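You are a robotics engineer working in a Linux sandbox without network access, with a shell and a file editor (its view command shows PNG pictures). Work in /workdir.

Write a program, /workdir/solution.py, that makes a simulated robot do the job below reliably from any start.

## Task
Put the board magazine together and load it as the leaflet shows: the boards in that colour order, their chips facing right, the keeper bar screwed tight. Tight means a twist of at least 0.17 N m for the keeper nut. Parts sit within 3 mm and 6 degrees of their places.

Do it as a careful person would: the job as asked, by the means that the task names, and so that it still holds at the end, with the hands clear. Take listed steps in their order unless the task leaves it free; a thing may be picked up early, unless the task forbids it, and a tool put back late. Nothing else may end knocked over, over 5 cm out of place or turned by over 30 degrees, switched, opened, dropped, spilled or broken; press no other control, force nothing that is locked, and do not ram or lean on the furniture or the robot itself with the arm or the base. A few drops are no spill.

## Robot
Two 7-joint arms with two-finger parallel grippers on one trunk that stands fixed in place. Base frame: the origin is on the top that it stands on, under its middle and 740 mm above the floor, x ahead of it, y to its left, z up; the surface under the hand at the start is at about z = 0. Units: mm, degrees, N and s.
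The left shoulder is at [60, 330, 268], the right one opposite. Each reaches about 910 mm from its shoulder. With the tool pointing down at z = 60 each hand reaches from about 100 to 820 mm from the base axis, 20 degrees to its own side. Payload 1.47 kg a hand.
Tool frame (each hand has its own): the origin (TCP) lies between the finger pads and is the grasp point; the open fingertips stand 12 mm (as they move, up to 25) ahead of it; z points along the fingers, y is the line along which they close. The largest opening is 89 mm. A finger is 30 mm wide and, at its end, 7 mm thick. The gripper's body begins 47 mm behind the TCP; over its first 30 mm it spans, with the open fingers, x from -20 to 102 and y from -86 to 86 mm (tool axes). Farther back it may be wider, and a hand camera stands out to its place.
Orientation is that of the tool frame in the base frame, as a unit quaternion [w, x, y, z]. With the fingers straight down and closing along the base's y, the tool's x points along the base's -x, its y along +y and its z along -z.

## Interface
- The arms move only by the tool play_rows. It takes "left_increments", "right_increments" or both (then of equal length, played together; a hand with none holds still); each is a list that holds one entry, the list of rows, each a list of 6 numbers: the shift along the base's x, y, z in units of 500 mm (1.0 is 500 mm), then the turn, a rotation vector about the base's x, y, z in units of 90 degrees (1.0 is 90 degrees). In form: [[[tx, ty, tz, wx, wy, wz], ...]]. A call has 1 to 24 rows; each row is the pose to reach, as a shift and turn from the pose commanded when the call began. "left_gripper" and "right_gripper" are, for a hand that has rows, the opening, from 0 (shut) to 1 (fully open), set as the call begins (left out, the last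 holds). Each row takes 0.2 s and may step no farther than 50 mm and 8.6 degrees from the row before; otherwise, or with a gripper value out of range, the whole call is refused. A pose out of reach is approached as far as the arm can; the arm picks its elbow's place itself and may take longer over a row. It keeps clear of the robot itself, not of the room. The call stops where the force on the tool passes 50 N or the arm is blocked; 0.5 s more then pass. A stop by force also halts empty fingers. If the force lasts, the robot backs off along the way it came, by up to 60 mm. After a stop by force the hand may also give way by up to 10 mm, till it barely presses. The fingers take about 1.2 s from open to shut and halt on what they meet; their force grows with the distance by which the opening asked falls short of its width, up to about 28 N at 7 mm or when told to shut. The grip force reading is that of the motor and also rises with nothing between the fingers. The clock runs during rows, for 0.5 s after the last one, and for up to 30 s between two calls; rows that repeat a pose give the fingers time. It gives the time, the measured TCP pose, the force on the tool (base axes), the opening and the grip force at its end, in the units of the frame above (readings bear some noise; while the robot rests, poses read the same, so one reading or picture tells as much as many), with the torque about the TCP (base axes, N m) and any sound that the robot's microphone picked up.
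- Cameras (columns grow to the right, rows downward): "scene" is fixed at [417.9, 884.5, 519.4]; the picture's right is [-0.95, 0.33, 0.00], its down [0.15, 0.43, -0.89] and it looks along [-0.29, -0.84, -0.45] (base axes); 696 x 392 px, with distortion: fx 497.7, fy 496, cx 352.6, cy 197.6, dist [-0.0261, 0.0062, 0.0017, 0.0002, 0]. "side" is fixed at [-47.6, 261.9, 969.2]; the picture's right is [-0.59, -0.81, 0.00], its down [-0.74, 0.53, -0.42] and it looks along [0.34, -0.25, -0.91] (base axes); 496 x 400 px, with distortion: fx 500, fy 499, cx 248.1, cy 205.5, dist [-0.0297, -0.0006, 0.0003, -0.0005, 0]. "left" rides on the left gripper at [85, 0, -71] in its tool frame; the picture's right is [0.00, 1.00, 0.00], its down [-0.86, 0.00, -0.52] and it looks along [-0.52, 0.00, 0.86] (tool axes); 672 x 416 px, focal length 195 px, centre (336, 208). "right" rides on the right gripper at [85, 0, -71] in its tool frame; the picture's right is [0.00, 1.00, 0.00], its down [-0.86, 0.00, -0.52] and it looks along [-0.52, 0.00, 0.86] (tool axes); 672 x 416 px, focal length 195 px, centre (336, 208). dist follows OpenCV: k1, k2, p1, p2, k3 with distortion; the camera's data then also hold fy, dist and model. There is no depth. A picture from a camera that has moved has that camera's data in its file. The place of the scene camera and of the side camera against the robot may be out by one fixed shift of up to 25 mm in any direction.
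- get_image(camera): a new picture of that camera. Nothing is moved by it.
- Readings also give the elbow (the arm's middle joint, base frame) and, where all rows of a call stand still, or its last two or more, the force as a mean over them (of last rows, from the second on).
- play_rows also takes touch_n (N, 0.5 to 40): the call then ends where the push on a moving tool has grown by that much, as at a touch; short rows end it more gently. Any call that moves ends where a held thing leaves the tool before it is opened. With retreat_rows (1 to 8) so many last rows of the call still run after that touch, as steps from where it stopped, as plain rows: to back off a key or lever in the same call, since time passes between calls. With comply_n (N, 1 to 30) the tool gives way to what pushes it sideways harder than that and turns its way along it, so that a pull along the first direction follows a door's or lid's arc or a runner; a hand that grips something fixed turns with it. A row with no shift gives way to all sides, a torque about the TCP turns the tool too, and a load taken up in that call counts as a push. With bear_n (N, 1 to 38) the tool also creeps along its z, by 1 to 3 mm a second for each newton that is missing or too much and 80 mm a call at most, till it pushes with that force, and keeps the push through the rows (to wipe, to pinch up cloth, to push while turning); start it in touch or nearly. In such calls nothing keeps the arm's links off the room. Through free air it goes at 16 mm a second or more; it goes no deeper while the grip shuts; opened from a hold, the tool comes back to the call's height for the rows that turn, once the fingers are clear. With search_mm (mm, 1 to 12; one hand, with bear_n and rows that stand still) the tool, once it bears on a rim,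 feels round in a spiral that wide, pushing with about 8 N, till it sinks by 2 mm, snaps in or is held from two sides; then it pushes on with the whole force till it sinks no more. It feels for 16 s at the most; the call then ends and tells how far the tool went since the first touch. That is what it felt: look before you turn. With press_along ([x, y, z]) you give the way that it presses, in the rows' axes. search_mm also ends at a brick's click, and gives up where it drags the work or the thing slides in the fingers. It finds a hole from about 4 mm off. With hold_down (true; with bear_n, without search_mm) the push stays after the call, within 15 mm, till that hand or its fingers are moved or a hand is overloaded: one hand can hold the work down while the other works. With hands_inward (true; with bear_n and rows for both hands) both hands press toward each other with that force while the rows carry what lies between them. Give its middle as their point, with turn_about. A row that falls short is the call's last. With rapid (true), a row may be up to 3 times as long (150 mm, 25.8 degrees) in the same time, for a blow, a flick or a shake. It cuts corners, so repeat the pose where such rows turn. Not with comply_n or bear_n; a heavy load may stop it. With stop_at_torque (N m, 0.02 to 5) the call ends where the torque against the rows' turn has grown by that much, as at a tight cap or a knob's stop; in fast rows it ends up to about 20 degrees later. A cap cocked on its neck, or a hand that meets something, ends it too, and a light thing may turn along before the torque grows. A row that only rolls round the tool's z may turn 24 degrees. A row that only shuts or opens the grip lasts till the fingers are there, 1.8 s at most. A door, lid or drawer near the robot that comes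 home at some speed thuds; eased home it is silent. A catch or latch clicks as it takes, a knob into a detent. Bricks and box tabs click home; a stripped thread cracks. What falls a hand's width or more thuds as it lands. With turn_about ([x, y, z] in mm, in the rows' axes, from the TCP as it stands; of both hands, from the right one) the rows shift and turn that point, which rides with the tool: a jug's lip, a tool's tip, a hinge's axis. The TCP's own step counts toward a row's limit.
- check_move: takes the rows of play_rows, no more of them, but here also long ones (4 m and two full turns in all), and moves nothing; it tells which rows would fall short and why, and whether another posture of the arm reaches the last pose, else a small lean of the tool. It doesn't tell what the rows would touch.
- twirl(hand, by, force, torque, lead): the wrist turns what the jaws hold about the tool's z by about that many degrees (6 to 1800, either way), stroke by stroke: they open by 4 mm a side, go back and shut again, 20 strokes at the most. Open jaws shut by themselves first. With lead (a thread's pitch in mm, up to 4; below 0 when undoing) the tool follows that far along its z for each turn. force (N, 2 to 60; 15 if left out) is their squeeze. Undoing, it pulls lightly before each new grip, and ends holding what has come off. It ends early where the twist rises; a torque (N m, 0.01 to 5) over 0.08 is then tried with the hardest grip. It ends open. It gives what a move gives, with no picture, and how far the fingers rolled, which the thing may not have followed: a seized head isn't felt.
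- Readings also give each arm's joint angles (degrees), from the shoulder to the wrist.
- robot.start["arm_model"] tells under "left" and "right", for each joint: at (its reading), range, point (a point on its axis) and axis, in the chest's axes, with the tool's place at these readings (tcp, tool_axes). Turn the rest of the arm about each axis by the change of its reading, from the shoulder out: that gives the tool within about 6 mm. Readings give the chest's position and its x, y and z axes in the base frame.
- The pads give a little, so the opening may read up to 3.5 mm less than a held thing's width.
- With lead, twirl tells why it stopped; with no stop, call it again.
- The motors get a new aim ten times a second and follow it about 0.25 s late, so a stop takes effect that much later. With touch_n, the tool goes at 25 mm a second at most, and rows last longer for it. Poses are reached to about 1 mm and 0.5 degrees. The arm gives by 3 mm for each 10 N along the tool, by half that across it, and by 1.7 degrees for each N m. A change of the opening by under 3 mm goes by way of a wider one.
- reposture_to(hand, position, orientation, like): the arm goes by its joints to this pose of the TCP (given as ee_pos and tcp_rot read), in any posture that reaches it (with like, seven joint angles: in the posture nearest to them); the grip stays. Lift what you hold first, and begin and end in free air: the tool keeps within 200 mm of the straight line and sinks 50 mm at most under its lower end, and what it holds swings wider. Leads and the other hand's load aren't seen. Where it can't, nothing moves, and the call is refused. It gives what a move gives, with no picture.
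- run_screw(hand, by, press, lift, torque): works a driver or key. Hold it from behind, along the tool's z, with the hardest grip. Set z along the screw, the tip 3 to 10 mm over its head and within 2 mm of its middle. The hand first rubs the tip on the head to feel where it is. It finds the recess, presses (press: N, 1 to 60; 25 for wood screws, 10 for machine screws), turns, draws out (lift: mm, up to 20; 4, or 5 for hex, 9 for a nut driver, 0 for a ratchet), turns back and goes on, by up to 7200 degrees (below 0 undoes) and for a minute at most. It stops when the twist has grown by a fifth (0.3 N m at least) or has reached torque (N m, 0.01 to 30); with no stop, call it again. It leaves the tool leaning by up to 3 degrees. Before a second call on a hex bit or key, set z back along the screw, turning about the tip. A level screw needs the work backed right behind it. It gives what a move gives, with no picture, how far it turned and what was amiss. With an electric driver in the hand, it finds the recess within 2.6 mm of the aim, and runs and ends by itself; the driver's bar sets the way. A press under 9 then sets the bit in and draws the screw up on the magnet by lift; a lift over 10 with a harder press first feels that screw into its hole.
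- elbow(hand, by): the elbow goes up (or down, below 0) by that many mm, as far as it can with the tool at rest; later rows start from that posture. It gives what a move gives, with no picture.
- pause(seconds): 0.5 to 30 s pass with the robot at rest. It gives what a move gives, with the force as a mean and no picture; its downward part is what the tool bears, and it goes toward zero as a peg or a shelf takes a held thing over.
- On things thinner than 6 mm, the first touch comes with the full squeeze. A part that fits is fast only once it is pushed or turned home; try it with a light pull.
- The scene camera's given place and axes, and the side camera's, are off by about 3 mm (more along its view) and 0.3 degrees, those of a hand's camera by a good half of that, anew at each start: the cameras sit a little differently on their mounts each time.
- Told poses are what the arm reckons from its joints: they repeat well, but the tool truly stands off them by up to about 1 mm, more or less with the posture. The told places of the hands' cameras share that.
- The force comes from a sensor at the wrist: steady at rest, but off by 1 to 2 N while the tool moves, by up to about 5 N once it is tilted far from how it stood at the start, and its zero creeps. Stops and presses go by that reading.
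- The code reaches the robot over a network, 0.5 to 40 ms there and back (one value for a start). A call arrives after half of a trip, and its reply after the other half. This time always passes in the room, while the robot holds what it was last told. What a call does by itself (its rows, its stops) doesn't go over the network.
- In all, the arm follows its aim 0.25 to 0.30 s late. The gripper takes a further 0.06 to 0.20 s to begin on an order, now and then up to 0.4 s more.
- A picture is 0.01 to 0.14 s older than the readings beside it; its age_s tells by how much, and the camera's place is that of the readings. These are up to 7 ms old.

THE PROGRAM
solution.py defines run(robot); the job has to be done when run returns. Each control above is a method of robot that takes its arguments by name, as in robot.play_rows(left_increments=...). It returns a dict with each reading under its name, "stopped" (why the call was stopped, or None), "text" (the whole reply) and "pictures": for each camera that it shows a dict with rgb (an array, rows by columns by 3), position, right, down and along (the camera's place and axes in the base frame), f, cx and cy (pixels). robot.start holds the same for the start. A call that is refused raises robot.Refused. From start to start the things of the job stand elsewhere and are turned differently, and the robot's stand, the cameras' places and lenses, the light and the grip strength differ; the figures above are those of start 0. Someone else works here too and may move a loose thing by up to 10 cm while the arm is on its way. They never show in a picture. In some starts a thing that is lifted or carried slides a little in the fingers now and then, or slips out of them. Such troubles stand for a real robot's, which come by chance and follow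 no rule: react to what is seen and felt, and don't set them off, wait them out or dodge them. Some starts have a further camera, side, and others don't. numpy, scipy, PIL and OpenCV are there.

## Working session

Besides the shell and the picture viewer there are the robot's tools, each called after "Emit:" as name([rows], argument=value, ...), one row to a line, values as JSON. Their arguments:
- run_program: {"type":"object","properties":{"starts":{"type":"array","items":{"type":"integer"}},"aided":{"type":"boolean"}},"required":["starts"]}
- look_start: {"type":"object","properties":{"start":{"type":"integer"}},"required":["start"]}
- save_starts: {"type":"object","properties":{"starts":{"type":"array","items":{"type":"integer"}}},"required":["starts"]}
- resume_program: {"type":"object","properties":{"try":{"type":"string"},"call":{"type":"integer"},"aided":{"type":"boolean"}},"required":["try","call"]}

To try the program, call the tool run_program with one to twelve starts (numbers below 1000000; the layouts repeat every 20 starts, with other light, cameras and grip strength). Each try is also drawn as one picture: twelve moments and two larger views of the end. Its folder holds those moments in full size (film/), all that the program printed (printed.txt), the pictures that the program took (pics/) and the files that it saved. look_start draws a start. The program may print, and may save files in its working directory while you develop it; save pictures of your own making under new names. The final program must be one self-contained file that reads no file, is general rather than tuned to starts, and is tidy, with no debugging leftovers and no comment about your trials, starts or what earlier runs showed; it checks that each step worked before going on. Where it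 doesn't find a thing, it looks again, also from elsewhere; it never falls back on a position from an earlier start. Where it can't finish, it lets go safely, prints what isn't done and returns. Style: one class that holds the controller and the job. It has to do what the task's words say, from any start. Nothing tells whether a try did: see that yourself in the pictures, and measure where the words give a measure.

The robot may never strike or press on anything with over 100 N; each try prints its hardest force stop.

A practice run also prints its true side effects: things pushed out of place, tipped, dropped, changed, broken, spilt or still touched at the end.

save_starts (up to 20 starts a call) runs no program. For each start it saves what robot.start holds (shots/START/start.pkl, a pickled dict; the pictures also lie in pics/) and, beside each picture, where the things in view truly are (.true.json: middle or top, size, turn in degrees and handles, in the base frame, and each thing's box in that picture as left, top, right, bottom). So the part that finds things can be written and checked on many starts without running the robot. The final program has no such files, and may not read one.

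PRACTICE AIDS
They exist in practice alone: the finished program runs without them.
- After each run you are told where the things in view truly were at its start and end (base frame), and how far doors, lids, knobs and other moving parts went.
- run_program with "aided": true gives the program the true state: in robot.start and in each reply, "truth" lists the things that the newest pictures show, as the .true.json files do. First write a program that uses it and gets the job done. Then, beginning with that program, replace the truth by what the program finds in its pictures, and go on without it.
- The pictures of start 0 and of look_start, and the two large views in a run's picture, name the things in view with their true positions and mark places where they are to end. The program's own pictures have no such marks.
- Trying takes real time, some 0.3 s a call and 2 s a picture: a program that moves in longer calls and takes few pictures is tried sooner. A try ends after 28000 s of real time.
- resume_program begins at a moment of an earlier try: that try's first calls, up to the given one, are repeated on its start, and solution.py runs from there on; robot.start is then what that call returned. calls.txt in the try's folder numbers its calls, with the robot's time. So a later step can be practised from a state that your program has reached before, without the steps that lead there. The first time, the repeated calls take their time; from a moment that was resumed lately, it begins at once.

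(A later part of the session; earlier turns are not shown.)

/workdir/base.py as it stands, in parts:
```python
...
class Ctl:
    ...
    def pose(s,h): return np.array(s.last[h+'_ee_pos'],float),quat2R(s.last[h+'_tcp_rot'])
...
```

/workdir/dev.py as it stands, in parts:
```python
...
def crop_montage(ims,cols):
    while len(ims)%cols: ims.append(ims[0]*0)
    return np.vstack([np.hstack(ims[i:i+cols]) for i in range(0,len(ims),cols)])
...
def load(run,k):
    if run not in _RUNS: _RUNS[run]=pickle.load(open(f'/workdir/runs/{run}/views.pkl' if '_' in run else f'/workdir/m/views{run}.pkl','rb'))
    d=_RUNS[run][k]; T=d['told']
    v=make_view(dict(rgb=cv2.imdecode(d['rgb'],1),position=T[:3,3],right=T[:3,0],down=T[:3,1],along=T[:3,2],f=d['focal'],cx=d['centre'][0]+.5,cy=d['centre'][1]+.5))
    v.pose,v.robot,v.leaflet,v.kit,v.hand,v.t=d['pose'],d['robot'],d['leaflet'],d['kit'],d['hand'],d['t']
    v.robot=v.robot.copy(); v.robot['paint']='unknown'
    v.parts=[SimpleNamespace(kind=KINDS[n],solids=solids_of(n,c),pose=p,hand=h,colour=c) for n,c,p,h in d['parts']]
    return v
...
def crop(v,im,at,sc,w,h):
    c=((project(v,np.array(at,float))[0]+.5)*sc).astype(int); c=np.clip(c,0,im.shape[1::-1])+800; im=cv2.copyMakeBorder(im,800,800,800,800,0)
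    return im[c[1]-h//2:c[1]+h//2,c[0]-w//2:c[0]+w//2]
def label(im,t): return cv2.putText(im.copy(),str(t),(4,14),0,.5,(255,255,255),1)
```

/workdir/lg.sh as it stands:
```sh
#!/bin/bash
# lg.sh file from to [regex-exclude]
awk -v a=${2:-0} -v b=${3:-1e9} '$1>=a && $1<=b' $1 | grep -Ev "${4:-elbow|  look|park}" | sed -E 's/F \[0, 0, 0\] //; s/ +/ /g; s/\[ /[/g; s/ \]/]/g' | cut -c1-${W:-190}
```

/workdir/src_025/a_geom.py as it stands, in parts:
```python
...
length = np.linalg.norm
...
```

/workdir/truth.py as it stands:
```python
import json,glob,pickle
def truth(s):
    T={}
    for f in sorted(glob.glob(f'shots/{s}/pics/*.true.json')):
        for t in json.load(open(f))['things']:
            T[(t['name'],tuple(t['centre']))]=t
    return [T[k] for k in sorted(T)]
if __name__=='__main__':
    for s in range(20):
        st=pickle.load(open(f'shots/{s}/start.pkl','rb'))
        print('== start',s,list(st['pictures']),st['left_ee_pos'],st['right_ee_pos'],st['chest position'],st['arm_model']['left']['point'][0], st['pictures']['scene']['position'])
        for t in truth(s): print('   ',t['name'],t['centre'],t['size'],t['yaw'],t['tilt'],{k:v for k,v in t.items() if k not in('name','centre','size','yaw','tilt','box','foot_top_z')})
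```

```bash
cd /workdir; W=190 ./lg.sh runs/025_start174/log.txt 901 1900 "elbow|park|veto|noroute|repos|  look|genexpr|play_ \[|register" | cut -c1-190 | head -60; cat dev.py | head -60; grep "  look" runs/025_start174/log.txt | awk '$1>750 && $1<960 {print $1,$4,$5}' | tr '\n' ';'
```

```text
 904.3 143 lower drop 0 hold change [-0.3 -0.8 -0.4 0. 1.7 0.]
 906.6 143 l play_ {'touch_n': 5} [1.5 116.6 159.1] F [-0.3, 1.0, -0.1] op 25.0 [41, -48, -2, 166, -12, 72, -45] stopped in row 9 (left hand): the force on the tool changed by as much as was
 906.6 143 lowered True [0.6 -0.7 0.5 0. 0.1 0.1]
 908.1 143 l play_ [1.5 116.6 159.1] F [-0.1, 1.0, -0.9] op 30.0 [41, -48, -2, 166, -12, 72, -45] 
 909.9 143 fit inspect 2 0.71 moved [1.7 1.2 -3.9 -0. 2.9 0.] at [1.2 121.8 137.1 2.2 2.3 -90.]
 909.9 143 HOME nut14 [0. 0. -3.9] 0.0
 920.7 143 r play_ [0.4 123.8 217.2] F [-0.1, 0.0, -0.2] op 37.8 [70, 26, 5, 84, -2, 70, 75] 
 921.5 143 r play_ [0.3 123.7 217.3] F [0.0, 0.1, -0.2] op 37.8 [70, 26, 5, 84, -2, 70, 75] 
 924.4 144 r play_ {'touch_n': 6} [-0.3 123.1 157.6] F [-0.2, 0.0, -0.2] op 37.8 [69, 29, 5, 90, -3, 62, 75] 
 986.5 144 r twirl {'by': 1800, 'force': 15, 'torque': 0.25, 'lead': 1} [1.9 123.9 159.8] F [-0.2, 0.2, -0.6] op 34.7 [75, 28, -2, 90, 1, 62, 162] 990.0
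 1036.8 144 r twirl {'by': 1800, 'force': 15, 'torque': 0.25, 'lead': 1} [0.5 122.6 159.4] F [0.1, 0.9, 0.5] op 13.3 [50, 31, 30, 90, -16, 63, -6] the grip shut on nothing 540.0
 1098.0 144 r twirl {'by': 1800, 'force': 15, 'torque': 0.25, 'lead': 1} [0.8 122.2 160.7] F [-0.4, 0.1, -0.3] op 21.4 [73, 28, 0, 91, 1, 61, 164] 1080.0
 1158.1 144 r twirl {'by': 1800, 'force': 15, 'torque': 0.25, 'lead': 1} [0.7 122.9 160.8] F [0.0, 0.1, -0.4] op 21.4 [73, 27, 0, 92, 0, 60, 165] 900.0
 1218.8 144 r twirl {'by': 1800, 'force': 15, 'torque': 0.25, 'lead': 1} [-0.2 121.9 161.8] F [-0.1, 0.0, -0.1] op 20.7 [72, 27, 2, 92, -1, 60, 156] 890.0
 1219.9 144 r play_ [-0.3 121.9 161.8] F [-0.3, 0.1, -0.2] op 37.8 [72, 27, 2, 92, -1, 60, 156] 
 1227.4 144 l play_ [82.4 222.2 228.5] F [0.4, 0.6, -2.0] op 69.8 [1, -17, -19, 135, 14, 92, 31] 
 1228.6 144 l play_ [82.7 222.1 228.8] F [0.5, 0.8, -1.8] op 69.8 [1, -17, -19, 135, 14, 92, 31] 
 1229.8 144 fit inspect 2 0.93 moved [-0.6 0.1 -5.5 0.3 0.4 0.] at [-0.6 123.6 129.5 0.3 0.4 0.]
 1229.8 144 !! tighten a keeper nut is not tight on the bar
 1229.8 144 TIGHTEN nut14
 1229.8 144 INSTALL nut14 goal [0. 123.5 141. 0. 0. 0.]
 1229.8 154 take nut14 left cost 3.8 op 42 w 24 tip [0. 0. -7.] z [-0.1 2.6 -9.6] x [-0. -9.6 -2.6]
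 1253.9 154 l play_ [4.4 110.7 205.6] F [0.5, 1.0, -1.4] op 42.1 [21, -46, 15, 156, 1, 80, -47] 
 1255.4 154 l play_ [-0.1 101.7 204.3] F [0.3, 1.0, -1.4] op 42.1 [26, -49, 15, 158, -1, 79, -54] 
 1256.6 155 likeliest 1 1 [-0.5 123.4 129.5 0.3 0.4 0.] lean 1 0.95 180
 1258.8 155 l play_ [-0.1 112.1 163.8] F [0.4, 0.9, -1.2] op 42.1 [43, -47, -1, 164, -12, 73, -43] 
 1260.8 155 l play_ {'touch_n': 6} [-0.7 117. 146.1] F [0.3, 0.7, -1.3] op 42.1 [42, -46, -2, 167, -13, 70, -43] 
 1262.1 155 l play_ [-0.3 116.7 146.3] F [2.1, -0.2, -1.2] op 24.2 [42, -46, -2, 167, -13, 69, -43] 
 1271.0 155 r play_ [107.2 -51.2 484.8] F [0.0, 0.1, -0.2] op 69.8 [38, -25, 4, 119, 46, 52, 41] 
 1275.2 155 r play_ [31.7 -54.4 214.5] F [-0.3, 0.4, -0.1] op 69.8 [44, -18, 8, 149, 76, 38, 72] 
 1278.8 157 lower drop 0 hold change [-0.6 1.1 1.2 1.7 0.2 0.1]
 1281.1 157 l play_ {'touch_n': 5} [1.1 116.6 157.9] F [-0.4, 1.5, 0.0] op 24.2 [42, -48, -2, 166, -12, 71, -44] stopped in row 9 (left hand): the force on the tool changed by as much as was
 1281.1 157 lowered True [0.5 0.2 0.8 0.2 0.1 -0.1]
 1282.0 157 l play_ [1.1 116.6 157.9] F [0.1, 0.8, -1.3] op 30.0 [42, -48, -2, 166, -12, 71, -44] 
 1283.6 157 fit inspect 2 0.88 moved [0.5 -0. -10.8 0.4 0.4 -0.] at [0.5 123.5 130.2 0.4 0.4 -0.]
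 1283.6 167 take nut14 left cost 3.7 op 42 w 24 tip [0. 0. -7.] z [-0.1 2.7 -9.6] x [-0. -9.6 -2.7]
 1305.2 167 l play_ [0.9 101.5 205.2] F [0.3, 0.9, -1.3] op 42.1 [43, -47, 1, 158, -10, 80, -43] 
 1305.2 168 likeliest 1 1 [0.5 123.5 130.2 0.3 0.5 0.] lean 1 0.89 157
 1307.4 168 l play_ [0.5 112.5 164.8] F [0.2, 0.8, -1.0] op 42.1 [42, -46, 0, 164, -12, 73, -43] 
 1309.6 168 l play_ {'touch_n': 6} [-0.1 117.4 147.] F [0.3, 0.8, -1.2] op 42.1 [42, -46, -1, 167, -13, 70, -43] 
 1311.3 168 l play_ [-0. 117.3 147.1] F [0.4, 0.8, -0.8] op 24.2 [42, -46, -1, 167, -13, 70, -43] 
 1319.7 168 r play_ [100.6 -43.8 466.1] F [0.2, 0.2, -0.3] op 69.8 [43, -24, 1, 122, 46, 50, 44] 
 1323.6 168 r play_ [31.7 -54.9 215.] F [-0.2, 0.3, -0.4] op 69.8 [47, -18, 5, 149, 76, 37, 72] 
 1328.9 170 lower drop 0 hold change [-0.7 0. -0.4 2.3 0. 0.1]
 1331.3 170 l play_ {'touch_n': 5} [1. 117.9 159.3] F [0.0, 1.2, -0.5] op 24.2 [41, -49, -2, 166, -12, 71, -45] stopped in row 9 (left hand): the force on the tool changed by as much as was 
 1331.3 170 lowered True [0.2 0.2 0.6 0.1 0.1 -0.1]
 1332.8 170 l play_ [1. 117.9 159.3] F [0.3, 1.1, -1.3] op 30.0 [41, -49, -2, 166, -12, 71, -45] 
 1334.3 171 fit inspect 2 0.67 moved [0.6 -1. -3.9 1.1 -0.4 -0.] at [0.6 122.5 137.1 1.1 -0.4 -0.]
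 1334.3 171 HOME nut14 [0. 0. -3.9] 0.0
 1346.2 171 r play_ [0.3 123.8 217.1] F [0.2, -0.3, -0.1] op 37.8 [64, 26, 12, 84, -6, 70, 77] 
 1347.0 171 r play_ [0.2 123.7 217.2] F [0.1, -0.2, -0.2] op 37.8 [64, 26, 12, 84, -6, 70, 77] 
 1349.9 171 r play_ {'touch_n': 6} [0. 123.7 157.7] F [0.1, -0.1, 0.2] op 37.8 [64, 29, 11, 90, -6, 62, 77] 
 1412.3 171 r twirl {'by': 1800, 'force': 15, 'torque': 0.25, 'lead': 1} [0.7 122.5 160.] F [-0.2, -0.1, -0.3] op 35.1 [74, 28, -1, 90, 0, 62, 163] 990.0
 1452.3 171 r twirl {'by': 1800, 'force': 15, 'torque': 0.25, 'lead': 1} [0.8 122.9 158.9] F [-0.3, -0.2, 0.0] op 14.0 [50, 32, 30, 89, -17, 64, -6] the grip shut on nothing 360.0
 1514.4 171 r twirl {'by': 1800, 'force': 15, 'torque': 0.25, 'lead': 1} [1.2 122.7 158.6] F [0.1, -0.4, -0.3] op 21.4 [74, 29, -1, 89, 0, 62, 164] 1080.0
 1574.8 171 r twirl {'by': 1800, 'force': 15, 'torque': 0.25, 'lead': 1} [0.9 122. 158.5] F [0.1, -0.3, -0.4] op 21.4 [74, 29, -1, 89, 0, 63, 164] 900.0
 1634.3 171 r twirl {'by': 1800, 'force': 15, 'torque': 0.25, 'lead': 1} [-0.5 122.6 159.2] F [-0.1, 0.0, -0.1] op 21.4 [73, 29, 1, 89, 0, 63, 155] 890.0
 1635.5 171 r play_ [-0.5 122.6 159.2] F [-0.1, -0.2, -0.2] op 37.4 [73, 29, 1, 89, 0, 63, 155] 
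 1642.9 171 l play_ [83.1 222.5 228.5] F [0.1, 0.1, -1.9] op 69.8 [5, -18, -23, 135, 13, 92, 32] 
 1644.1 171 l play_ [83.2 222.7 228.3] F [0.3, 0.1, -2.1] op 69.8 [5, -18, -23, 135, 13, 92, 32] 
import pickle,sys,time,importlib.util,glob
open('/workdir/_core.py','w').write(''.join(open(f).read() for f in sorted(glob.glob('/workdir/src/[a-z]_*.py'))))
from _core import *
np.set_printoptions(precision=2,suppress=True,linewidth=200)
from truth import truth
def start(s): return pickle.load(open(f'/workdir/shots/{s}/start.pkl','rb'))
def origin(s):
    b=[t for t in truth(s) if t['name']=='keeper bar'][0]['centre']; return np.array([b[0]-88,b[1],0.])
def tpose(p,R): return frame(p,*np.array(R).T)
def qpose(p,q): return tpose(p,Rotation.from_quat([*q[1:],q[0]]).as_matrix())
def initial():
    P=[]
    for x,y,c in [(46,-200,'green'),(46,-280,'green'),(126,-280,'blue'),(126,-200,'red'),(126,280,'green'),(46,280,'blue'),(126,200,'blue'),(46,200,'red')]:
        P.append((shift(x,y,8)@turn(x=4)@shift(z=44),board_solids(c)))
    for s in (1,-1): P.append((shift(-36,s*225,30)@turn(z=90),plate_solids()))
    P.append((shift(129.5,0,44)@turn(z=90),wall_solids())); P.append((shift(162.5,0,44)@turn(z=-90),wall_solids()))
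    P.append((shift(88,0,20)@turn(z=90),bar_solids()))
    return P
def draw(view,solids,others,sc=2,sp=3,im=None,col=(0,255,255)):
    if im is None: im=cv2.resize(np.clip(255*(view.rgb[:,:,::-1]/255)**.8,0,255).astype(np.uint8),None,fx=sc,fy=sc,interpolation=cv2.INTER_CUBIC)
    for p in outline(view,solids,others,sp)[1]:
        q=np.round((p+.5)*sc-.5).astype(int); im[max(q[1],0):q[1]+1+(sc>1),max(q[0],0):q[0]+1+(sc>1)]=col
    return im
def from_truth(t,O):
    n=t['name']; c=np.array(t['centre'])-O
    if 'wall' in n:
        T=shift(*c)@turn(z=t['yaw'])@shift(y=1.5); return T,wall_solids()
    if 'plate' in n: return shift(*c)@turn(z=t['yaw']),plate_solids()
    if 'finished board' in n:
        T=shift(*c)@turn(z=t['yaw'])@turn(x=4 if t['tilt']>=4 else 0)@shift(y=1.65); return T,board_solids(n.split()[0])
    if n=='keeper bar': return shift(*c)@turn(z=90),bar_solids()
    if n=='keeper nut': return shift(*c),nut_solids()
def crop_montage(ims,cols):
    while len(ims)%cols: ims.append(ims[0]*0)
    return np.vstack([np.hstack(ims[i:i+cols]) for i in range(0,len(ims),cols)])
KINDS={k.name:k for k in (WALL,PLATE,BOARD,BAR,NUT)}
def solids_of(name,col): return {'wall':wall_solids,'end plate':plate_solids,'keeper bar':bar_solids,'keeper nut':nut_solids}[name]() if name!='board' else board_solids(col or 'unknown')
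_RUNS={}
def load(run,k):
    if run not in _RUNS: _RUNS[run]=pickle.load(open(f'/workdir/runs/{run}/views.pkl' if '_' in run else f'/workdir/m/views{run}.pkl','rb'))
    d=_RUNS[run][k]; T=d['told']
    v=make_view(dict(rgb=cv2.imdecode(d['rgb'],1),position=T[:3,3],right=T[:3,0],down=T[:3,1],along=T[:3,2],f=d['focal'],cx=d['centre'][0]+.5,cy=d['centre'][1]+.5))
    v.pose,v.robot,v.leaflet,v.kit,v.hand,v.t=d['pose'],d['robot'],d['leaflet'],d['kit'],d['hand'],d['t']
    v.robot=v.robot.copy(); v.robot['paint']='unknown'
    v.parts=[SimpleNamespace(kind=KINDS[n],solids=solids_of(n,c),pose=p,hand=h,colour=c) for n,c,p,h in d['parts']]
    return v
def things(v,*wo): return joined(KIT,KIT_FITTINGS,v.leaflet,*(placed(p.pose,p.solids) for i,p in enumerate(v.parts) if p.pose is not None and i not in wo))
def crop(v,im,at,sc,w,h):
    c=((project(v,np.array(at,float))[0]+.5)*sc).astype(int); c=np.clip(c,0,im.shape[1::-1])+800; im=cv2.copyMakeBorder(im,800,800,800,800,0)
    return im[c[1]-h//2:c[1]+h//2,c[0]-w//2:c[0]+w//2]
def label(im,t): return cv2.putText(im.copy(),str(t),(4,14),0,.5,(255,255,255),1)
759.2 104 r;775.0 105 l;788.4 106 l;800.0 107 l;806.4 108 l;819.6 109 l;829.8 110 l;849.7 111 l;849.7 112 r;859.0 113 l;859.0 114 r;860.9 115 l;860.9 116 r;868.2 117 l;868.2 118 r;887.5 119 l;900.6 120 l;900.6 121 r;902.5 122 l;902.5 123 r;909.9 124 l;909.9 125 r;921.5 126 r;
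```

```bash
cd /workdir; export OMP_NUM_THREADS=1 OPENBLAS_NUM_THREADS=1; cat > t_n.py <<'E'
from dev import *
run='025_start174'; ims=[]
for k in (104,105,106,107,108,109,110,111,112,113,114,115,116,117,118,119,124,125):
    v=load(run,k); p=v.parts[14].pose
    at=(56.7,163,18) if k<=110 else p[:3,3]
    d=length(v.pose[:3,3]-at); sc=int(np.clip(d/22,3,12))
    im=cv2.resize(np.clip(255*(v.rgb[:,:,::-1]/255)**.7,0,255).astype(np.uint8),None,fx=sc,fy=sc,interpolation=cv2.INTER_CUBIC)
    ims.append(label(crop(v,im,at,sc,300,300),f'{k} {v.hand[0]}'))
cv2.imwrite('v/a.png',crop_montage(ims,6))
E
python3 t_n.py
```

```text
(no output)
```

View /workdir/v/a.png

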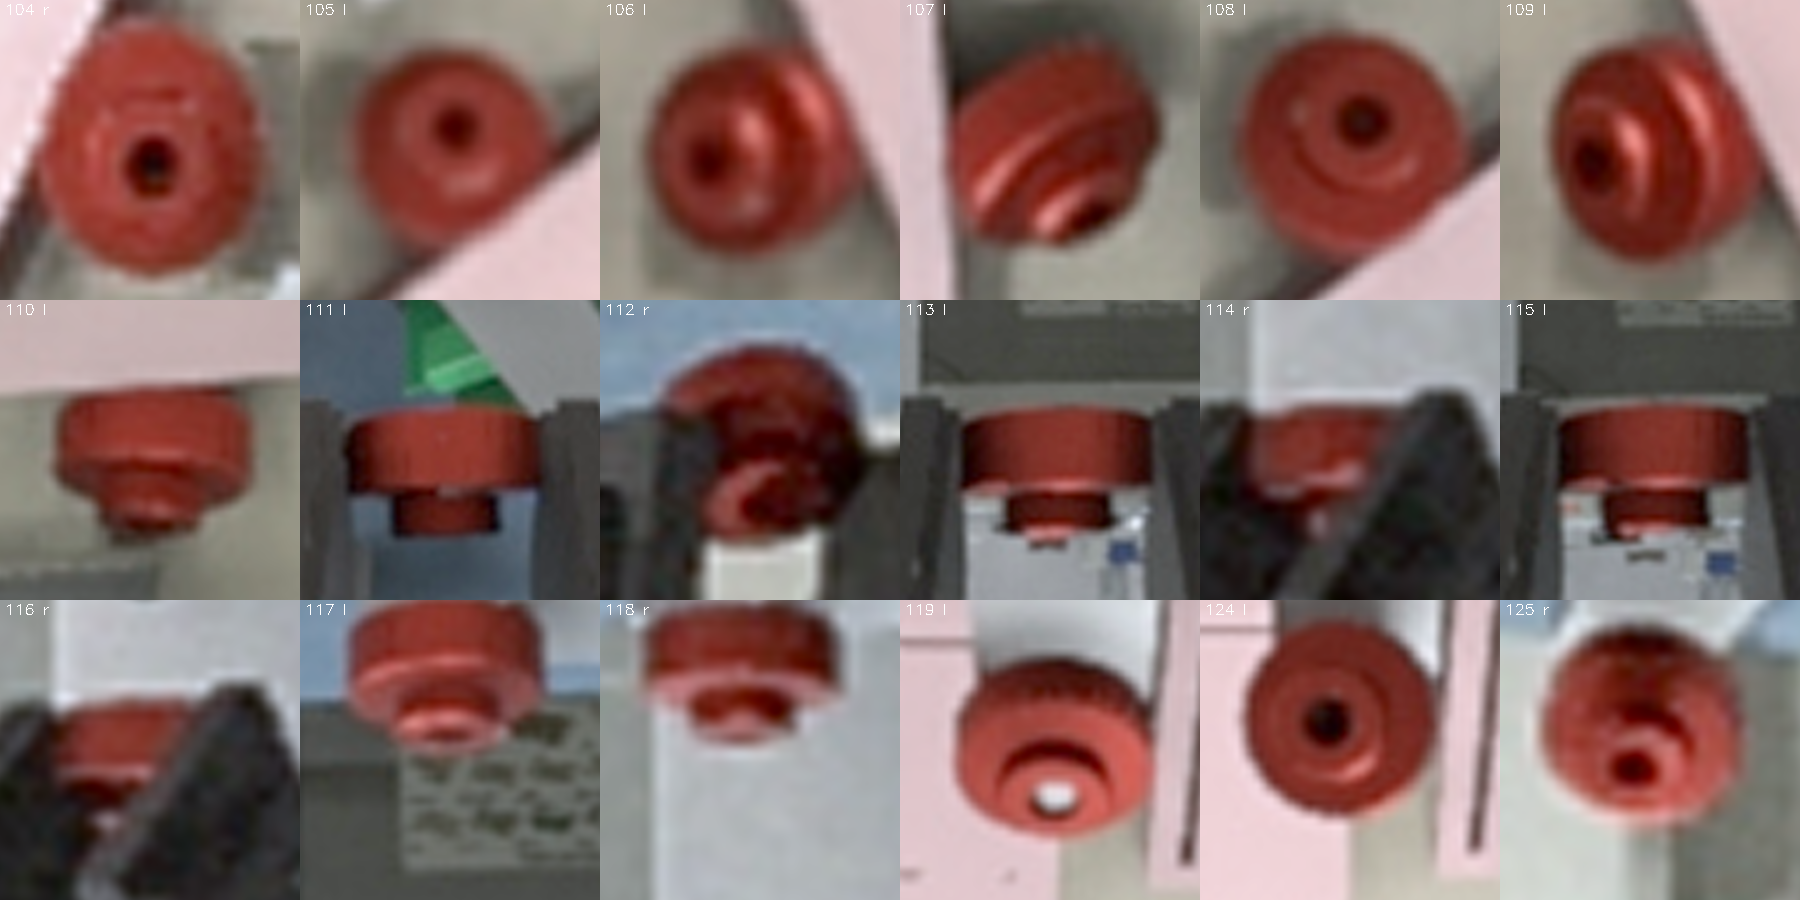

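```bash
cd /workdir; cat src/c_vision.py
```

```text
# ---------------------------------------------------------------- pictures

def tint(rgb):
    """Lightness and two colour ratios, as logarithms: shade and colour cast drop out of their differences."""
    red, green, blue = np.moveaxis(np.asarray(rgb, np.float32) + 12, -1, 0)
    return np.stack([0.35 * np.log(red + green + blue), np.log(red / green), np.log((red + green) / (2 * blue))], -1)


TINT = {paint: tint(rgb) for paint, rgb in PAINT.items()}


def make_view(picture):
    """A hand camera's picture, balanced on the white of the gripper at its lower edge."""
    rgb = picture['rgb'].astype(np.float32)
    white = np.median(rgb[-45:-5, rgb.shape[1] // 2 - 100:rgb.shape[1] // 2 + 100].reshape(-1, 3), 0) + 1
    rgb *= np.clip(white.mean() / white, 0.8, 1.25)
    told = squared(frame(*(picture[key] for key in ('position', 'right', 'down', 'along'))))
    return SimpleNamespace(rgb=rgb, tint=tint(rgb), focal=picture['f'], told=told,
                           centre=np.array([picture['cx'], picture['cy']]) - 0.5)


def project(view, points):
    """The pixels of points, and their depths."""
    local = (points - view.pose[:3, 3]) @ view.pose[:3, :3]
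    return view.centre + view.focal * local[..., :2] / np.maximum(local[..., 2:], 1), local[..., 2]


def rays_through(view, pixels):
    """The rays through pixels, each one unit deep."""
    return np.column_stack([(pixels - view.centre) / view.focal, np.ones(len(pixels))]) @ view.pose[:3, :3].T


def in_picture(view, pixels, margin=4):
    return ((pixels > margin) & (pixels < np.array(view.rgb.shape[1::-1]) - 1 - margin)).all(-1)


def sample(image, pixels):
    grid = pixels.reshape(len(pixels), -1, 2).astype(np.float32)
    values = cv2.remap(image, grid, None, cv2.INTER_LINEAR, borderMode=cv2.BORDER_REPLICATE)
    return values.reshape(pixels.shape[:-1] + image.shape[2:])


def silhouette(eye, piece, spacing):
    """Points on the outline of one solid, with the outline's direction there."""
    edges = EDGES[bool(piece['round'])]
    facing = edges[:, 2:] @ moved(inverse(piece['box']), eye) > 1
    ends = moved(piece['box'], edges[facing[:, 0] != facing[:, 1], :2])
    span = ends[:, 1] - ends[:, 0]
    counts = np.maximum(np.round(length(span, axis=1) / spacing).astype(int), int(piece['round']))
    share = np.concatenate([[]] + [(np.arange(n) + 0.5) / max(n, 1) for n in counts])
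    edge = np.repeat(np.arange(len(ends)), counts)
    return ends[edge, 0] + share[:, None] * span[edge], unit(span)[edge]


def outline(view, solids, others, spacing):
    """The points of the solids' outlines that are in sight: for each its place, its pixel, the outward direction
    there and the change of tint that is expected across it, which is zero where a paint meets its like."""
    eye, scene = view.pose[:3, 3], joined(solids, others, view.robot)
    found = [silhouette(eye, piece, spacing) for piece in solids]
    points, along = (np.vstack(column) for column in zip(*found))
    owner = np.repeat(np.arange(len(solids)), [len(f[0]) for f in found])
    pixels, depth = project(view, points)
    keep = (depth > 20) & in_picture(view, pixels) & (solids['paint'][owner] != 'steel')
    points, along, owner, pixels, depth = (a[keep] for a in (points, along, owner, pixels, depth))
    normal = unit(project(view, points + along)[0] - pixels)[:, ::-1] * (1, -1)
    inward = project(view, 0.98 * points + 0.02 * solids['box'][owner, :3, 3])[0] - pixels
    normal *= -np.sign((inward * normal).sum(1, keepdims=True))
    probes = np.vstack([pixels - 1.2 * normal, pixels + 1.5 * normal, pixels])
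    reach, hit = (a.reshape(3, -1) for a in cast(eye, rays_through(view, probes), scene))
    paints = np.append(scene['paint'], 'room')
    tints = np.array([TINT.get(paint, TINT['room']) for paint in paints])
    contrast = tints[owner] - tints[hit[1]]
    contrast[(np.abs(contrast[:, 0]) < 0.11) | (hit[1] < 0) | (paints[hit[1]] == 'unknown'), 0] = 0
    distinct = length(contrast, axis=1) > np.where(paints[hit[1]] == 'unknown', 0.3, 0.08)
    crease = (hit[1] >= 0) & (hit[1] < len(solids)) & (paints[hit[1]] == paints[owner])
    keep = ((paints[hit[0]] == paints[owner]) & (hit[0] >= 0) & (hit[0] < len(solids)) & (reach[2] > depth - 1.5)
            & (distinct | crease))
    return points[keep], pixels[keep], normal[keep], contrast[keep]


def profiles(image, pixels, normal, offsets):
    """The image along short lines across an outline: at the offsets, and at two more half pixels on either side."""
    wider = np.r_[offsets[0] - (1, 0.5), offsets, offsets[-1] + (0.5, 1)]
    line = pixels[:, None] + wider[:, None] * normal[:, None]
    sideways = (normal[:, ::-1] * (1, -1))[:, None]
    return sum(sample(image, line + k * sideways) for k in (-1.2, 0, 1.2)) / 3


def edge_profiles(view, pose, solids, others, offsets, spacing):
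    """Across each outline point: how well the picture shows the expected edge at each offset (pixels), how
    sharply it changes there, and how far the point moves across for each part of a small twist of the pose."""
    found = outline(view, placed(pose, solids), others, spacing)
    points, pixels, normal, contrast = (column[found[3].any(1)] for column in found)
    if not len(points):
        return np.zeros((0, len(offsets))), np.zeros((0, len(offsets))), np.zeros((0, 6))
    tints, rgb = (profiles(image, pixels, normal, offsets) for image in (view.tint, view.rgb))
    match = np.einsum('nsc,nc->ns', tints[:, :-4] - tints[:, 4:], contrast / (contrast ** 2).sum(1, keepdims=True))
    sharpness = length(rgb[:, 1:-3] - rgb[:, 3:-1], axis=2)
    depth = project(view, points)[1][:, None]
    across = np.column_stack([normal * view.focal, -((pixels - view.centre) * normal).sum(1)]) / depth
    across = across @ view.pose[:3, :3].T @ pose[:3, :3]
    return match, sharpness, np.hstack([across, np.radians(np.cross(moved(inverse(pose), points), across))])


def best_twist(match, slopes, offsets, spread):
    """Searches the twists within about twice the spread for the one that lays most points on edges."""
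    random = np.random.default_rng(0)
    some = random.permutation(len(match))[:350]
    match, slopes = np.clip(match[some] / 0.5, 0, 1).astype(np.float32), slopes[some]
    best = np.zeros((1, 6))
    for scale, blur in ((1.0, 3.0), (0.45, 2.0), (0.2, 1.2), (0.08, 0.6)):
        soft = cv2.GaussianBlur(match, (25, 1), blur)
        tried = np.vstack([best, best[random.integers(len(best), size=1200)]
                           + random.normal(size=(1200, 6)) * spread * scale])
        index = np.clip(np.round((tried @ slopes.T - offsets[0]) * 2).astype(int), 0, len(offsets) - 1)
        score = soft[np.arange(len(soft)), index].mean(1) - 0.002 * ((tried / spread) ** 2).sum(1)
        best = tried[np.argsort(-score)[:12]]
    return best[0]


def fit_pose(views, solids, others, guess, spread, pivot=None, spacing=2.0):
    """Moves solids from a guessed pose till their outline lies on the edges in the views. The spread tells how far
    the guess may be out (mm and degrees), in its own frame or the pivot's. Also gives the share of the outline seen."""
    pose = pivot = guess if pivot is None else pivot
    solids, spread = placed(inverse(pivot) @ guess, solids), np.array(spread, float)
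    for reach, window in ((30, None), (6, 2.5), (4, 1.5)):
        offsets = np.arange(-reach, reach + 0.1, 0.5)
        match, sharpness, slopes = (np.vstack(column) for column in zip(
            *(edge_profiles(view, pose, solids, others, offsets, spacing) for view in views)))
        if len(match) < 12:
            return guess, 0.0
        if window is None:
            pose = pose @ twist(best_twist(match, slopes, offsets, spread))
            continue
        rows, change, so_far = np.arange(len(match)), np.zeros(6), untwist(inverse(pivot) @ pose)
        for _ in range(4):
            peak = np.where(np.abs(offsets - (slopes @ change)[:, None]) <= window, match, -9).argmax(1)
            seen = match[rows, peak] > 0.15
            close = np.abs(offsets - offsets[peak, None]) <= 1
            peak = np.clip(np.where(close, sharpness, -1).argmax(1), 1, len(offsets) - 2)
            before, top, after = (sharpness[rows, peak + k] for k in (-1, 0, 1))
            bend = np.minimum(before - 2 * top + after, -1e-6)
            found = offsets[peak] + np.clip(0.25 * (before - after) / bend, -0.25, 0.25)
            for _ in range(3):
                weight = seen / (1 + ((found - slopes @ change) / (0.3 * window)) ** 2) / 0.8 ** 2
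                change = np.linalg.solve((slopes.T * weight) @ slopes + np.diag(spread ** -2),
                                         slopes.T @ (weight * found) - so_far / spread ** 2)
        pose = pose @ twist(change)
    return pose @ inverse(pivot) @ guess, float(np.mean(seen & (np.abs(found - slopes @ change) < 1.0)))


def misfit(tints, expected):
    """From 0 to 1: how unlike the expected tint these are, with allowance for light and shade. Glare makes
    a dark paint much lighter and a strong one paler; bright steel may mirror something dark."""
    darkness, hue = np.maximum(2 - expected[..., 0], 0), expected[..., 1:]
    strength = length(hue, axis=-1)
    palest = np.where(strength > 0.5, 0.5, 1)
    share = np.clip((tints[..., 1:] * hue).sum(-1) / np.maximum(strength, 0.01) ** 2, palest, 1)
    lighter = tints[..., 0] - expected[..., 0]
    shade = np.where(expected[..., 0] < TINT['bright'][0], 0.27, 0.47)
    light = np.maximum(np.maximum(lighter - 0.17 - 0.6 * darkness, -lighter - shade), 0) / 0.1
    allowed = 0.09 + 0.5 * share * strength + 0.33 * darkness
    colour = length(tints[..., 1:] - share[..., None] * hue, axis=-1) / allowed
    return np.minimum(light ** 2 + colour ** 2, 1)


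def find_kit(view):
    """The kit's rough place in the frame of the view's pose, by sliding its colours over the table."""
    cell, reach = 5, 400
    x, y = np.mgrid[-350:950:cell, -900:900:cell]
    pixels, depth = project(view, np.stack([x, y, np.full_like(x, 15)], -1))
    tints, seen = sample(view.tint, pixels), in_picture(view, pixels) & (depth > 20)
    gain = {paint: ((misfit(tints, TINT['table']) - misfit(tints, TINT[paint]) - 0.4) * seen).astype(np.float32)
            for paint in ('beige', 'grey', 'foam')}
    across = np.mgrid[-reach:reach:cell, -reach:reach:cell]
    rays = np.column_stack([*across.reshape(2, -1), np.full(across[0].size, -1e5)])
    found = []
    for yaw in range(-40, 41, 2):
        hit = cast((0, 0, 1e5), rays, placed(turn(z=yaw), KIT))[1].reshape(across[0].shape)
        paints = np.append(KIT['paint'], 'table')[hit]
        score = sum(cv2.matchTemplate(gain[paint], np.float32(paints == paint), cv2.TM_CCORR) for paint in gain)
        best = np.unravel_index(score.argmax(), score.shape)
        found.append((score[best], x[best] + reach, y[best] + reach, yaw))
    return shift(*max(found)[1:3]) @ turn(z=max(found)[3])


def calibrate(views):
    """How the camera truly sits on its mount: the correction with which the kit stands still in all views."""
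    def errors(unknown):
        mount, kit = twist(unknown[:6]), shift(*unknown[6:8]) @ turn(z=unknown[8])
        misses = np.array([untwist(inverse(view.told @ mount) @ kit @ view.pose) for view in views])
        return np.append(unknown[:6] / (2, 2, 3, 0.25, 0.25, 0.25), misses / (0.8, 0.8, 0.8, 0.12, 0.12, 0.12))

    kit = views[0].told @ inverse(views[0].pose)
    return twist(least_squares(errors, np.r_[np.zeros(6), kit[:2, 3], heading(kit)], loss='soft_l1').x[:6])


def blobs(mask, least):
    """The middles of the patches of a mask, the largest first."""
    _, _, stats, middles = cv2.connectedComponentsWithStats(mask.astype(np.uint8))
    order = 1 + np.argsort(-stats[1:, cv2.CC_STAT_AREA])
    return middles[order[stats[order, cv2.CC_STAT_AREA] >= least]]


def colour_at(view, points):
    """The paint of a board or a plate that shows at these points, or None."""
    pixels, depth = project(view, points)
    if not (in_picture(view, pixels) & (depth > 20)).all():
        return None
    hue = np.median(sample(view.tint, pixels), 0)[1:]
    paint = max((*COLOURS, 'yellow'), key=lambda paint: unit(TINT[paint][1:]) @ hue)
    return paint if unit(TINT[paint][1:]) @ hue > max(0.25, 0.85 * length(hue)) else None


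def read_leaflet(view):
    """Finds the leaflet's plan of the magazine by its two red nuts. Gives the leaflet's pose and the boards'
    colours from left to right, or None."""
    sheet = shift(z=4) @ turn(y=-LEAFLET_LEAN)
    plan = shift(PLAN_HEIGHT, PLAN_Y) @ np.diag([PLAN_SCALE, PLAN_SCALE, 1, 1])
    middle, eye = (sheet @ plan)[:3, 3], view.pose[:3, 3]
    rays = rays_through(view, blobs(view.tint[..., 1] > 0.5, 20))
    spots = [eye + ray * (middle[2] - eye[2]) / ray[2] for ray in rays if ray[2] < -0.1]
    for left, right in ((a, b) for a in spots for b in spots if a[1] - b[1] > 90):
        scale = length(left - right) / (2 * STUD_Y * PLAN_SCALE)
        if abs(scale - 1) > 0.08:
            continue
        left, right = (eye + (spot - eye) / scale for spot in (left, right))
        along = unit(left - right)
        leaflet = frame((left + right) / 2, np.cross(along, (0, 0, 1)), along, (0, 0, 1)) @ shift(*-middle)
        colours = [colour_at(view, moved(leaflet @ sheet @ plan, [(s * x, y, 0) for s in SIDES for x in range(15, 27)]))
                   for y in GROOVES]
        if all(colour in COLOURS for colour in colours):
            return leaflet @ shift(z=4 - leaflet[2, 3]), colours
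    return None


def compare(view, known, sought):
    """Notes in the view how far away the known things are at each pixel, and how unlike them the pixel looks.
    On wide level faces smaller changes tell, and a pixel that looks like the rest of its face counts below zero.
    The leaflet is left out where its drawings could pass for the kind of part that is sought."""
    stride, scene, (height, width) = 4, joined(known, view.robot), view.rgb.shape[:2]
    rows, columns = np.mgrid[stride / 2:height:stride, stride / 2:width:stride] - 0.5
    rays = rays_through(view, np.column_stack([columns.ravel(), rows.ravel()]))
    reach, hit = (np.concatenate(column).reshape(rows.shape) for column in zip(
        *(cast(view.pose[:3, 3], some, scene) for some in np.array_split(rays, 8))))
    paints, reach = np.append(scene['paint'], 'unknown')[hit], np.minimum(reach, 2000)
    paints[(reach > 900) | (paints == 'steel') | (paints == 'paper') & (sought not in (BOARD, PLATE))] = 'unknown'
    level = view.pose[2, 3] + reach * rays[:, 2].reshape(rows.shape) > scene['box'][hit, 2, 2:].sum(-1) - 0.1

    def enlarged(coarse):
        return cv2.resize(coarse.astype(np.float32), (width, height), interpolation=cv2.INTER_NEAREST)

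    view.depth, view.odd = enlarged(reach), np.ones((height, width), np.float32)
    for paint in np.unique(paints):
        near = cv2.dilate(enlarged(paints == paint), np.ones((7, 7))) > 0
        view.odd[near] = np.minimum(view.odd[near], misfit(view.tint[near], TINT[paint]) if paint in TINT else 0)
    smooth = cv2.blur(view.tint, (3, 3))
    for paint in ('table', 'beige', 'grey', 'foam'):
        face = cv2.erode(enlarged((paints == paint) & level), np.ones((7, 7))) > 0
        bare = smooth[face & (view.odd < 0.7)]
        if len(bare) > 300:
            change = smooth[face] - np.median(bare[bare[:, 0] >= np.percentile(bare[:, 0], 65)], 0)
            darker = np.minimum(-change[:, 0] / 0.07, 1.7) * (paint == 'grey' and sought is WALL)
            unlike = np.maximum(length(change[:, 1:], axis=1) / 0.07, darker)
            view.odd[face] = np.clip(1.4 * np.maximum(unlike, 1 + view.odd[face] ** 2) - 1.8, -0.4, 1)


def evidence(views, solids):
    """In pixels: how much better the solids explain what the compared views show than the known things do."""
    total, tints = 0.0, np.array([TINT[paint] for paint in solids['paint']])
    for view in views:
        corners, depth = project(view, moved(solids['box'], EDGES[False][:, 0]).reshape(-1, 3))
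        low, high = np.clip([corners.min(0), corners.max(0) + 1], 0, view.rgb.shape[1::-1]).astype(int)
        rows, columns = np.mgrid[low[1]:high[1], low[0]:high[0]].reshape(2, -1)
        if len(rows) and depth.min() > 5:
            reach, hit = cast(view.pose[:3, 3], rays_through(view, np.column_stack([columns, rows])), solids)
            gain = view.odd[rows, columns] - misfit(view.tint[rows, columns], tints[hit])
            total += gain[(reach < view.depth[rows, columns] + 5) & (solids['paint'][hit] != 'steel')].sum()
    return total


def surface(piece, random, count=90):
    """Points spread over a solid's surface, with outward normals as long as the area that each stands for."""
    half = length(piece['box'][:3, :3], axis=0)
    areas = 8 * half.prod() / half
    axis = random.choice(3, count, p=areas / areas.sum())
    points = random.uniform(-1, 1, (count, 3))
    normals = np.eye(3)[axis] * np.sign(points)
    points = np.where(normals, normals, points)
    if piece['round']:
        points[:, :2] = unit(points[:, :2]) * np.abs(points[:, :2]).max(1, keepdims=True)
        normals[axis < 2] = points[axis < 2] * (1, 1, 0)
    return moved(piece['box'], points), normals * areas.sum() / count


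def search_poses(views, bulk):
    """Rough poses for one solid anywhere in the compared views: a swarm of poses closes in on the
    unexplained pixels of its colour. Gives the best few that differ."""
    random = np.random.default_rng(0)
    points, normals = surface(bulk, random)
    gains = [view.odd - misfit(view.tint, TINT[bulk['paint']]) for view in views]
    seeds = []
    for view, gain in zip(views, gains):
        rows, columns = np.nonzero(cv2.erode(gain, np.ones((3, 3))) > 0.4)
        rays = rays_through(view, np.column_stack([columns, rows]))
        seeds.append(view.pose[:3, 3] + rays * view.depth[rows, columns, None]
                     - rays / np.maximum(-rays[:, 2:], 0.3) * random.exponential(20, (len(rays), 1)))
    seeds = np.vstack(seeds)
    if len(seeds) < 8:
        return []

    def scores(poses):
        at, outward = moved(poses, points), normals @ poses[:, :3, :3].swapaxes(1, 2)
        total = -20.0 * np.maximum(-at[..., 2].min(1), 0) - 2.0 * poses[:, 2, 3]
        for view, gain in zip(views, gains):
            pixels, depth = project(view, at)
            facing = np.maximum((outward * (view.pose[:3, 3] - at)).sum(2), 0)
            area = facing * view.focal ** 2 / np.maximum(depth, 60) ** 3
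            shown = in_picture(view, pixels) & (depth > 20) & (depth < sample(view.depth, pixels) + 5)
            total += (sample(gain, pixels) * area * shown).sum(1)
        return total

    def random_poses(turns, places):
        poses = np.tile(np.eye(4), (len(places), 1, 1))
        poses[:, :3, :3], poses[:, :3, 3] = turns.as_matrix(), places
        return poses

    angles = random.uniform(0, 360, (3000, 3))
    angles[:2000, 1] = 90 * random.integers(2, size=2000)
    angles[:1500, 2] = 0
    places = seeds[random.integers(len(seeds), size=3000)]
    swarm = random_poses(Rotation.from_euler('ZXY', angles, degrees=True), places)
    swarm = swarm[np.argsort(-scores(swarm))[:150]]
    for scale in np.geomspace(1, 0.06, 18):
        steps = random.normal(size=(len(swarm) * 12, 6)) * scale * (12, 12, 12, 20, 20, 20)
        steps[::12] = 0
        tried = np.repeat(swarm, 12, 0) @ random_poses(Rotation.from_rotvec(steps[:, 3:], degrees=True), steps[:, :3])
        score = scores(tried).reshape(-1, 12)
        best = (12 * np.arange(len(swarm)) + score.argmax(1))[np.argsort(-score.max(1))]
        swarm = tried[best[:max(30, int(0.85 * len(best)))]]
    different = []
    for pose in swarm:
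        if all(length((pose - other)[:3, 3]) > 12 or np.abs(np.diag(pose[:3, :3].T @ other[:3, :3])).max() < 0.96
               for other in different):
            different.append(pose)
    return different[:5]


def ranked_fits(views, solids, known, guesses, spread, pivot=None):
    """Fits the solids from each guessed pose. For each it gives the pose, the share of its outline that is seen
    and its evidence; first for the one that explains the compared views best."""
    fits = [fit_pose(views, solids, known, guess, spread, pivot) for guess in guesses]
    return sorted(((pose, seen, evidence(views, placed(pose, solids))) for pose, seen in fits),
                  key=lambda fit: -fit[2] * (1 + fit[1]))


def settled_bar(views, known, rests):
    """The bar's pose, from the ways in which it may rest. Its roll is hard to see, so a lower rest counts for more."""
    fits = [ranked_fits(views, bar_solids(lean_of(rest)), known, [rest], (6, 1, 0.7, 1, 0.5, 0.5))[0] for rest in rests]
    pose = max(fits, key=lambda fit: fit[2] * (1 + fit[1]) * 0.96 ** fit[0][2, 3])[0]
    return pose if pose[1, 0] > 0 else pose @ turn(z=180)


def edge_score(views, solids, known):
    """How well the details of the solids show: an outline point counts for them where the picture changes as
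    expected and against them where it does not; a crease within one paint counts where it shows."""
    total = 0.0
    for view in views:
        _, pixels, normal, contrast = outline(view, solids, known, 2.0)
        if len(pixels):
            tints = profiles(view.tint, pixels, normal, np.arange(-1, 1.1, 0.5))
            change, size = tints[:, :-4] - tints[:, 4:], length(contrast, axis=1)
            along = np.einsum('nsc,nc->ns', change, unit(contrast))
            match = (along - 0.8 * length(change - along[..., None] * unit(contrast)[:, None], axis=2)).max(1)
            total += np.clip(match[size > 0] / size[size > 0] / 0.1 - 1, -1, 1).sum()
            total += np.clip(np.abs(change[size == 0, :, 0]).max(1) / 0.02 - 1, 0, 1).sum()
    return total


def best_by_edges(views, solids, known, guesses, spread, pivot):
    """Fits the solids from guesses that fill much the same space. Gives the pose whose details show best,
    and the share of its outline that is seen."""
    fits = [fit_pose(views, solids, known, guess, spread, pivot) for guess in guesses]
    return max(fits, key=lambda fit: edge_score(views, placed(fit[0], solids), known))
```

```bash
cd /workdir; grep -n -i "nut" src/b_model.py; sed -n '/^def nut_solids/,/^$/p;/^def nut_grasps/,/^$/p;/^def flips_of/,/^$/p;/^def rests_of_nut/,/^$/p;/^def can_rest/,/^$/p;/^def is_home/,/^$/p;/^def error_of/,/^$/p;/^def stands_high/,/^$/p;/^def crowding/,/^$/p' src/b_model.py
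```

```text
63:def nut_solids():
64:    """A thumb nut: a disc round the origin, with its hub below."""
238:NUT = kind('keeper nut', (12, 12, 4), [
244:NUT_STARTED, NUT_HOME, NUT_TWIST = 141.0, 135.0, 0.25
288:    angle = lean_of(item.pose) if item.kind is NUT else min(length(error[3:]) for error in errors)
309:def rests_of_nut(point, known):
310:    """The ways in which a nut can lie under a point: on its hub, on its back, tipped over or on its rim."""
311:    return [lowered(shift(*point + 15 * Z) @ turn(z=yaw) @ turn(x=lean), nut_solids(), known)
354:    return length(offset[:2]) < 3.3 and -8 < offset[2] < 2.2 and angle < (20 if item.kind is NUT else 4.5)
360:    return item.kind is not NUT and length(offset[:2]) < 4.5 and 0 < offset[2] < item.kind.stroke and angle < 10
def nut_solids():
    """A thumb nut: a disc round the origin, with its hub below."""
    return joined(solid(12, 12, 4, 'red', True), solid(6, 6, (-10, -4), 'red', True),
                  solid(3, 3, (-10.05, 4.05), 'black', True))

def crowding(of_kind, grasp):
    """A cost for a first grasp: how little room it leaves for the other hand to take the part over."""
    giver = placed(grasp.pose, hand_solids(grasp.width))
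    gap = max(clearance(giver, placed(other.pose, hand_solids(other.width + 14)), 20) - other.cost
              for other in of_kind.grasps if other.placing and other.cost < 1.6)
    return (20 - gap) / 2 + 40 * (gap < 7)

def flips_of(of_kind, pose):
    """The pose, and those in which such a part looks much the same."""
    return [pose, *(pose @ flip for flip in of_kind.flips)]

def error_of(item):
    """How far the part is from its goal: the shift in the kit's axes, and the angle."""
    errors = [step_between(item.goal @ turn(z=yaw), item.pose) for yaw in item.kind.turns]
    angle = lean_of(item.pose) if item.kind is NUT else min(length(error[3:]) for error in errors)
    return errors[0][:3], angle

def can_rest(of_kind, pose, solids, known):
    """Whether a part can lie so: on something, above the ground, and sunk in only if it stands on edge in a slot."""
    solids = placed(pose, solids)
    deepest = -5 if of_kind.thin and abs(pose[2, 1]) > 0.3 else -np.inf
    return deepest < clearance(solids, known) < 5 and clearance(solids, GROUND) > -3

def rests_of_nut(point, known):
    """The ways in which a nut can lie under a point: on its hub, on its back, tipped over or on its rim."""
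    return [lowered(shift(*point + 15 * Z) @ turn(z=yaw) @ turn(x=lean), nut_solids(), known)
            for yaw, lean in ((0, 0), (0, 180), *product(range(0, 360, 45), (45, 90)))]

def is_home(item):
    if item.hand or not item.sure:
        return False
    offset, angle = error_of(item)
    return length(offset[:2]) < 3.3 and -8 < offset[2] < 2.2 and angle < (20 if item.kind is NUT else 4.5)

def stands_high(item):
    """Whether the part is in its seat, but has not gone all the way down."""
    offset, angle = error_of(item)
    return item.kind is not NUT and length(offset[:2]) < 4.5 and 0 < offset[2] < item.kind.stroke and angle < 10
```

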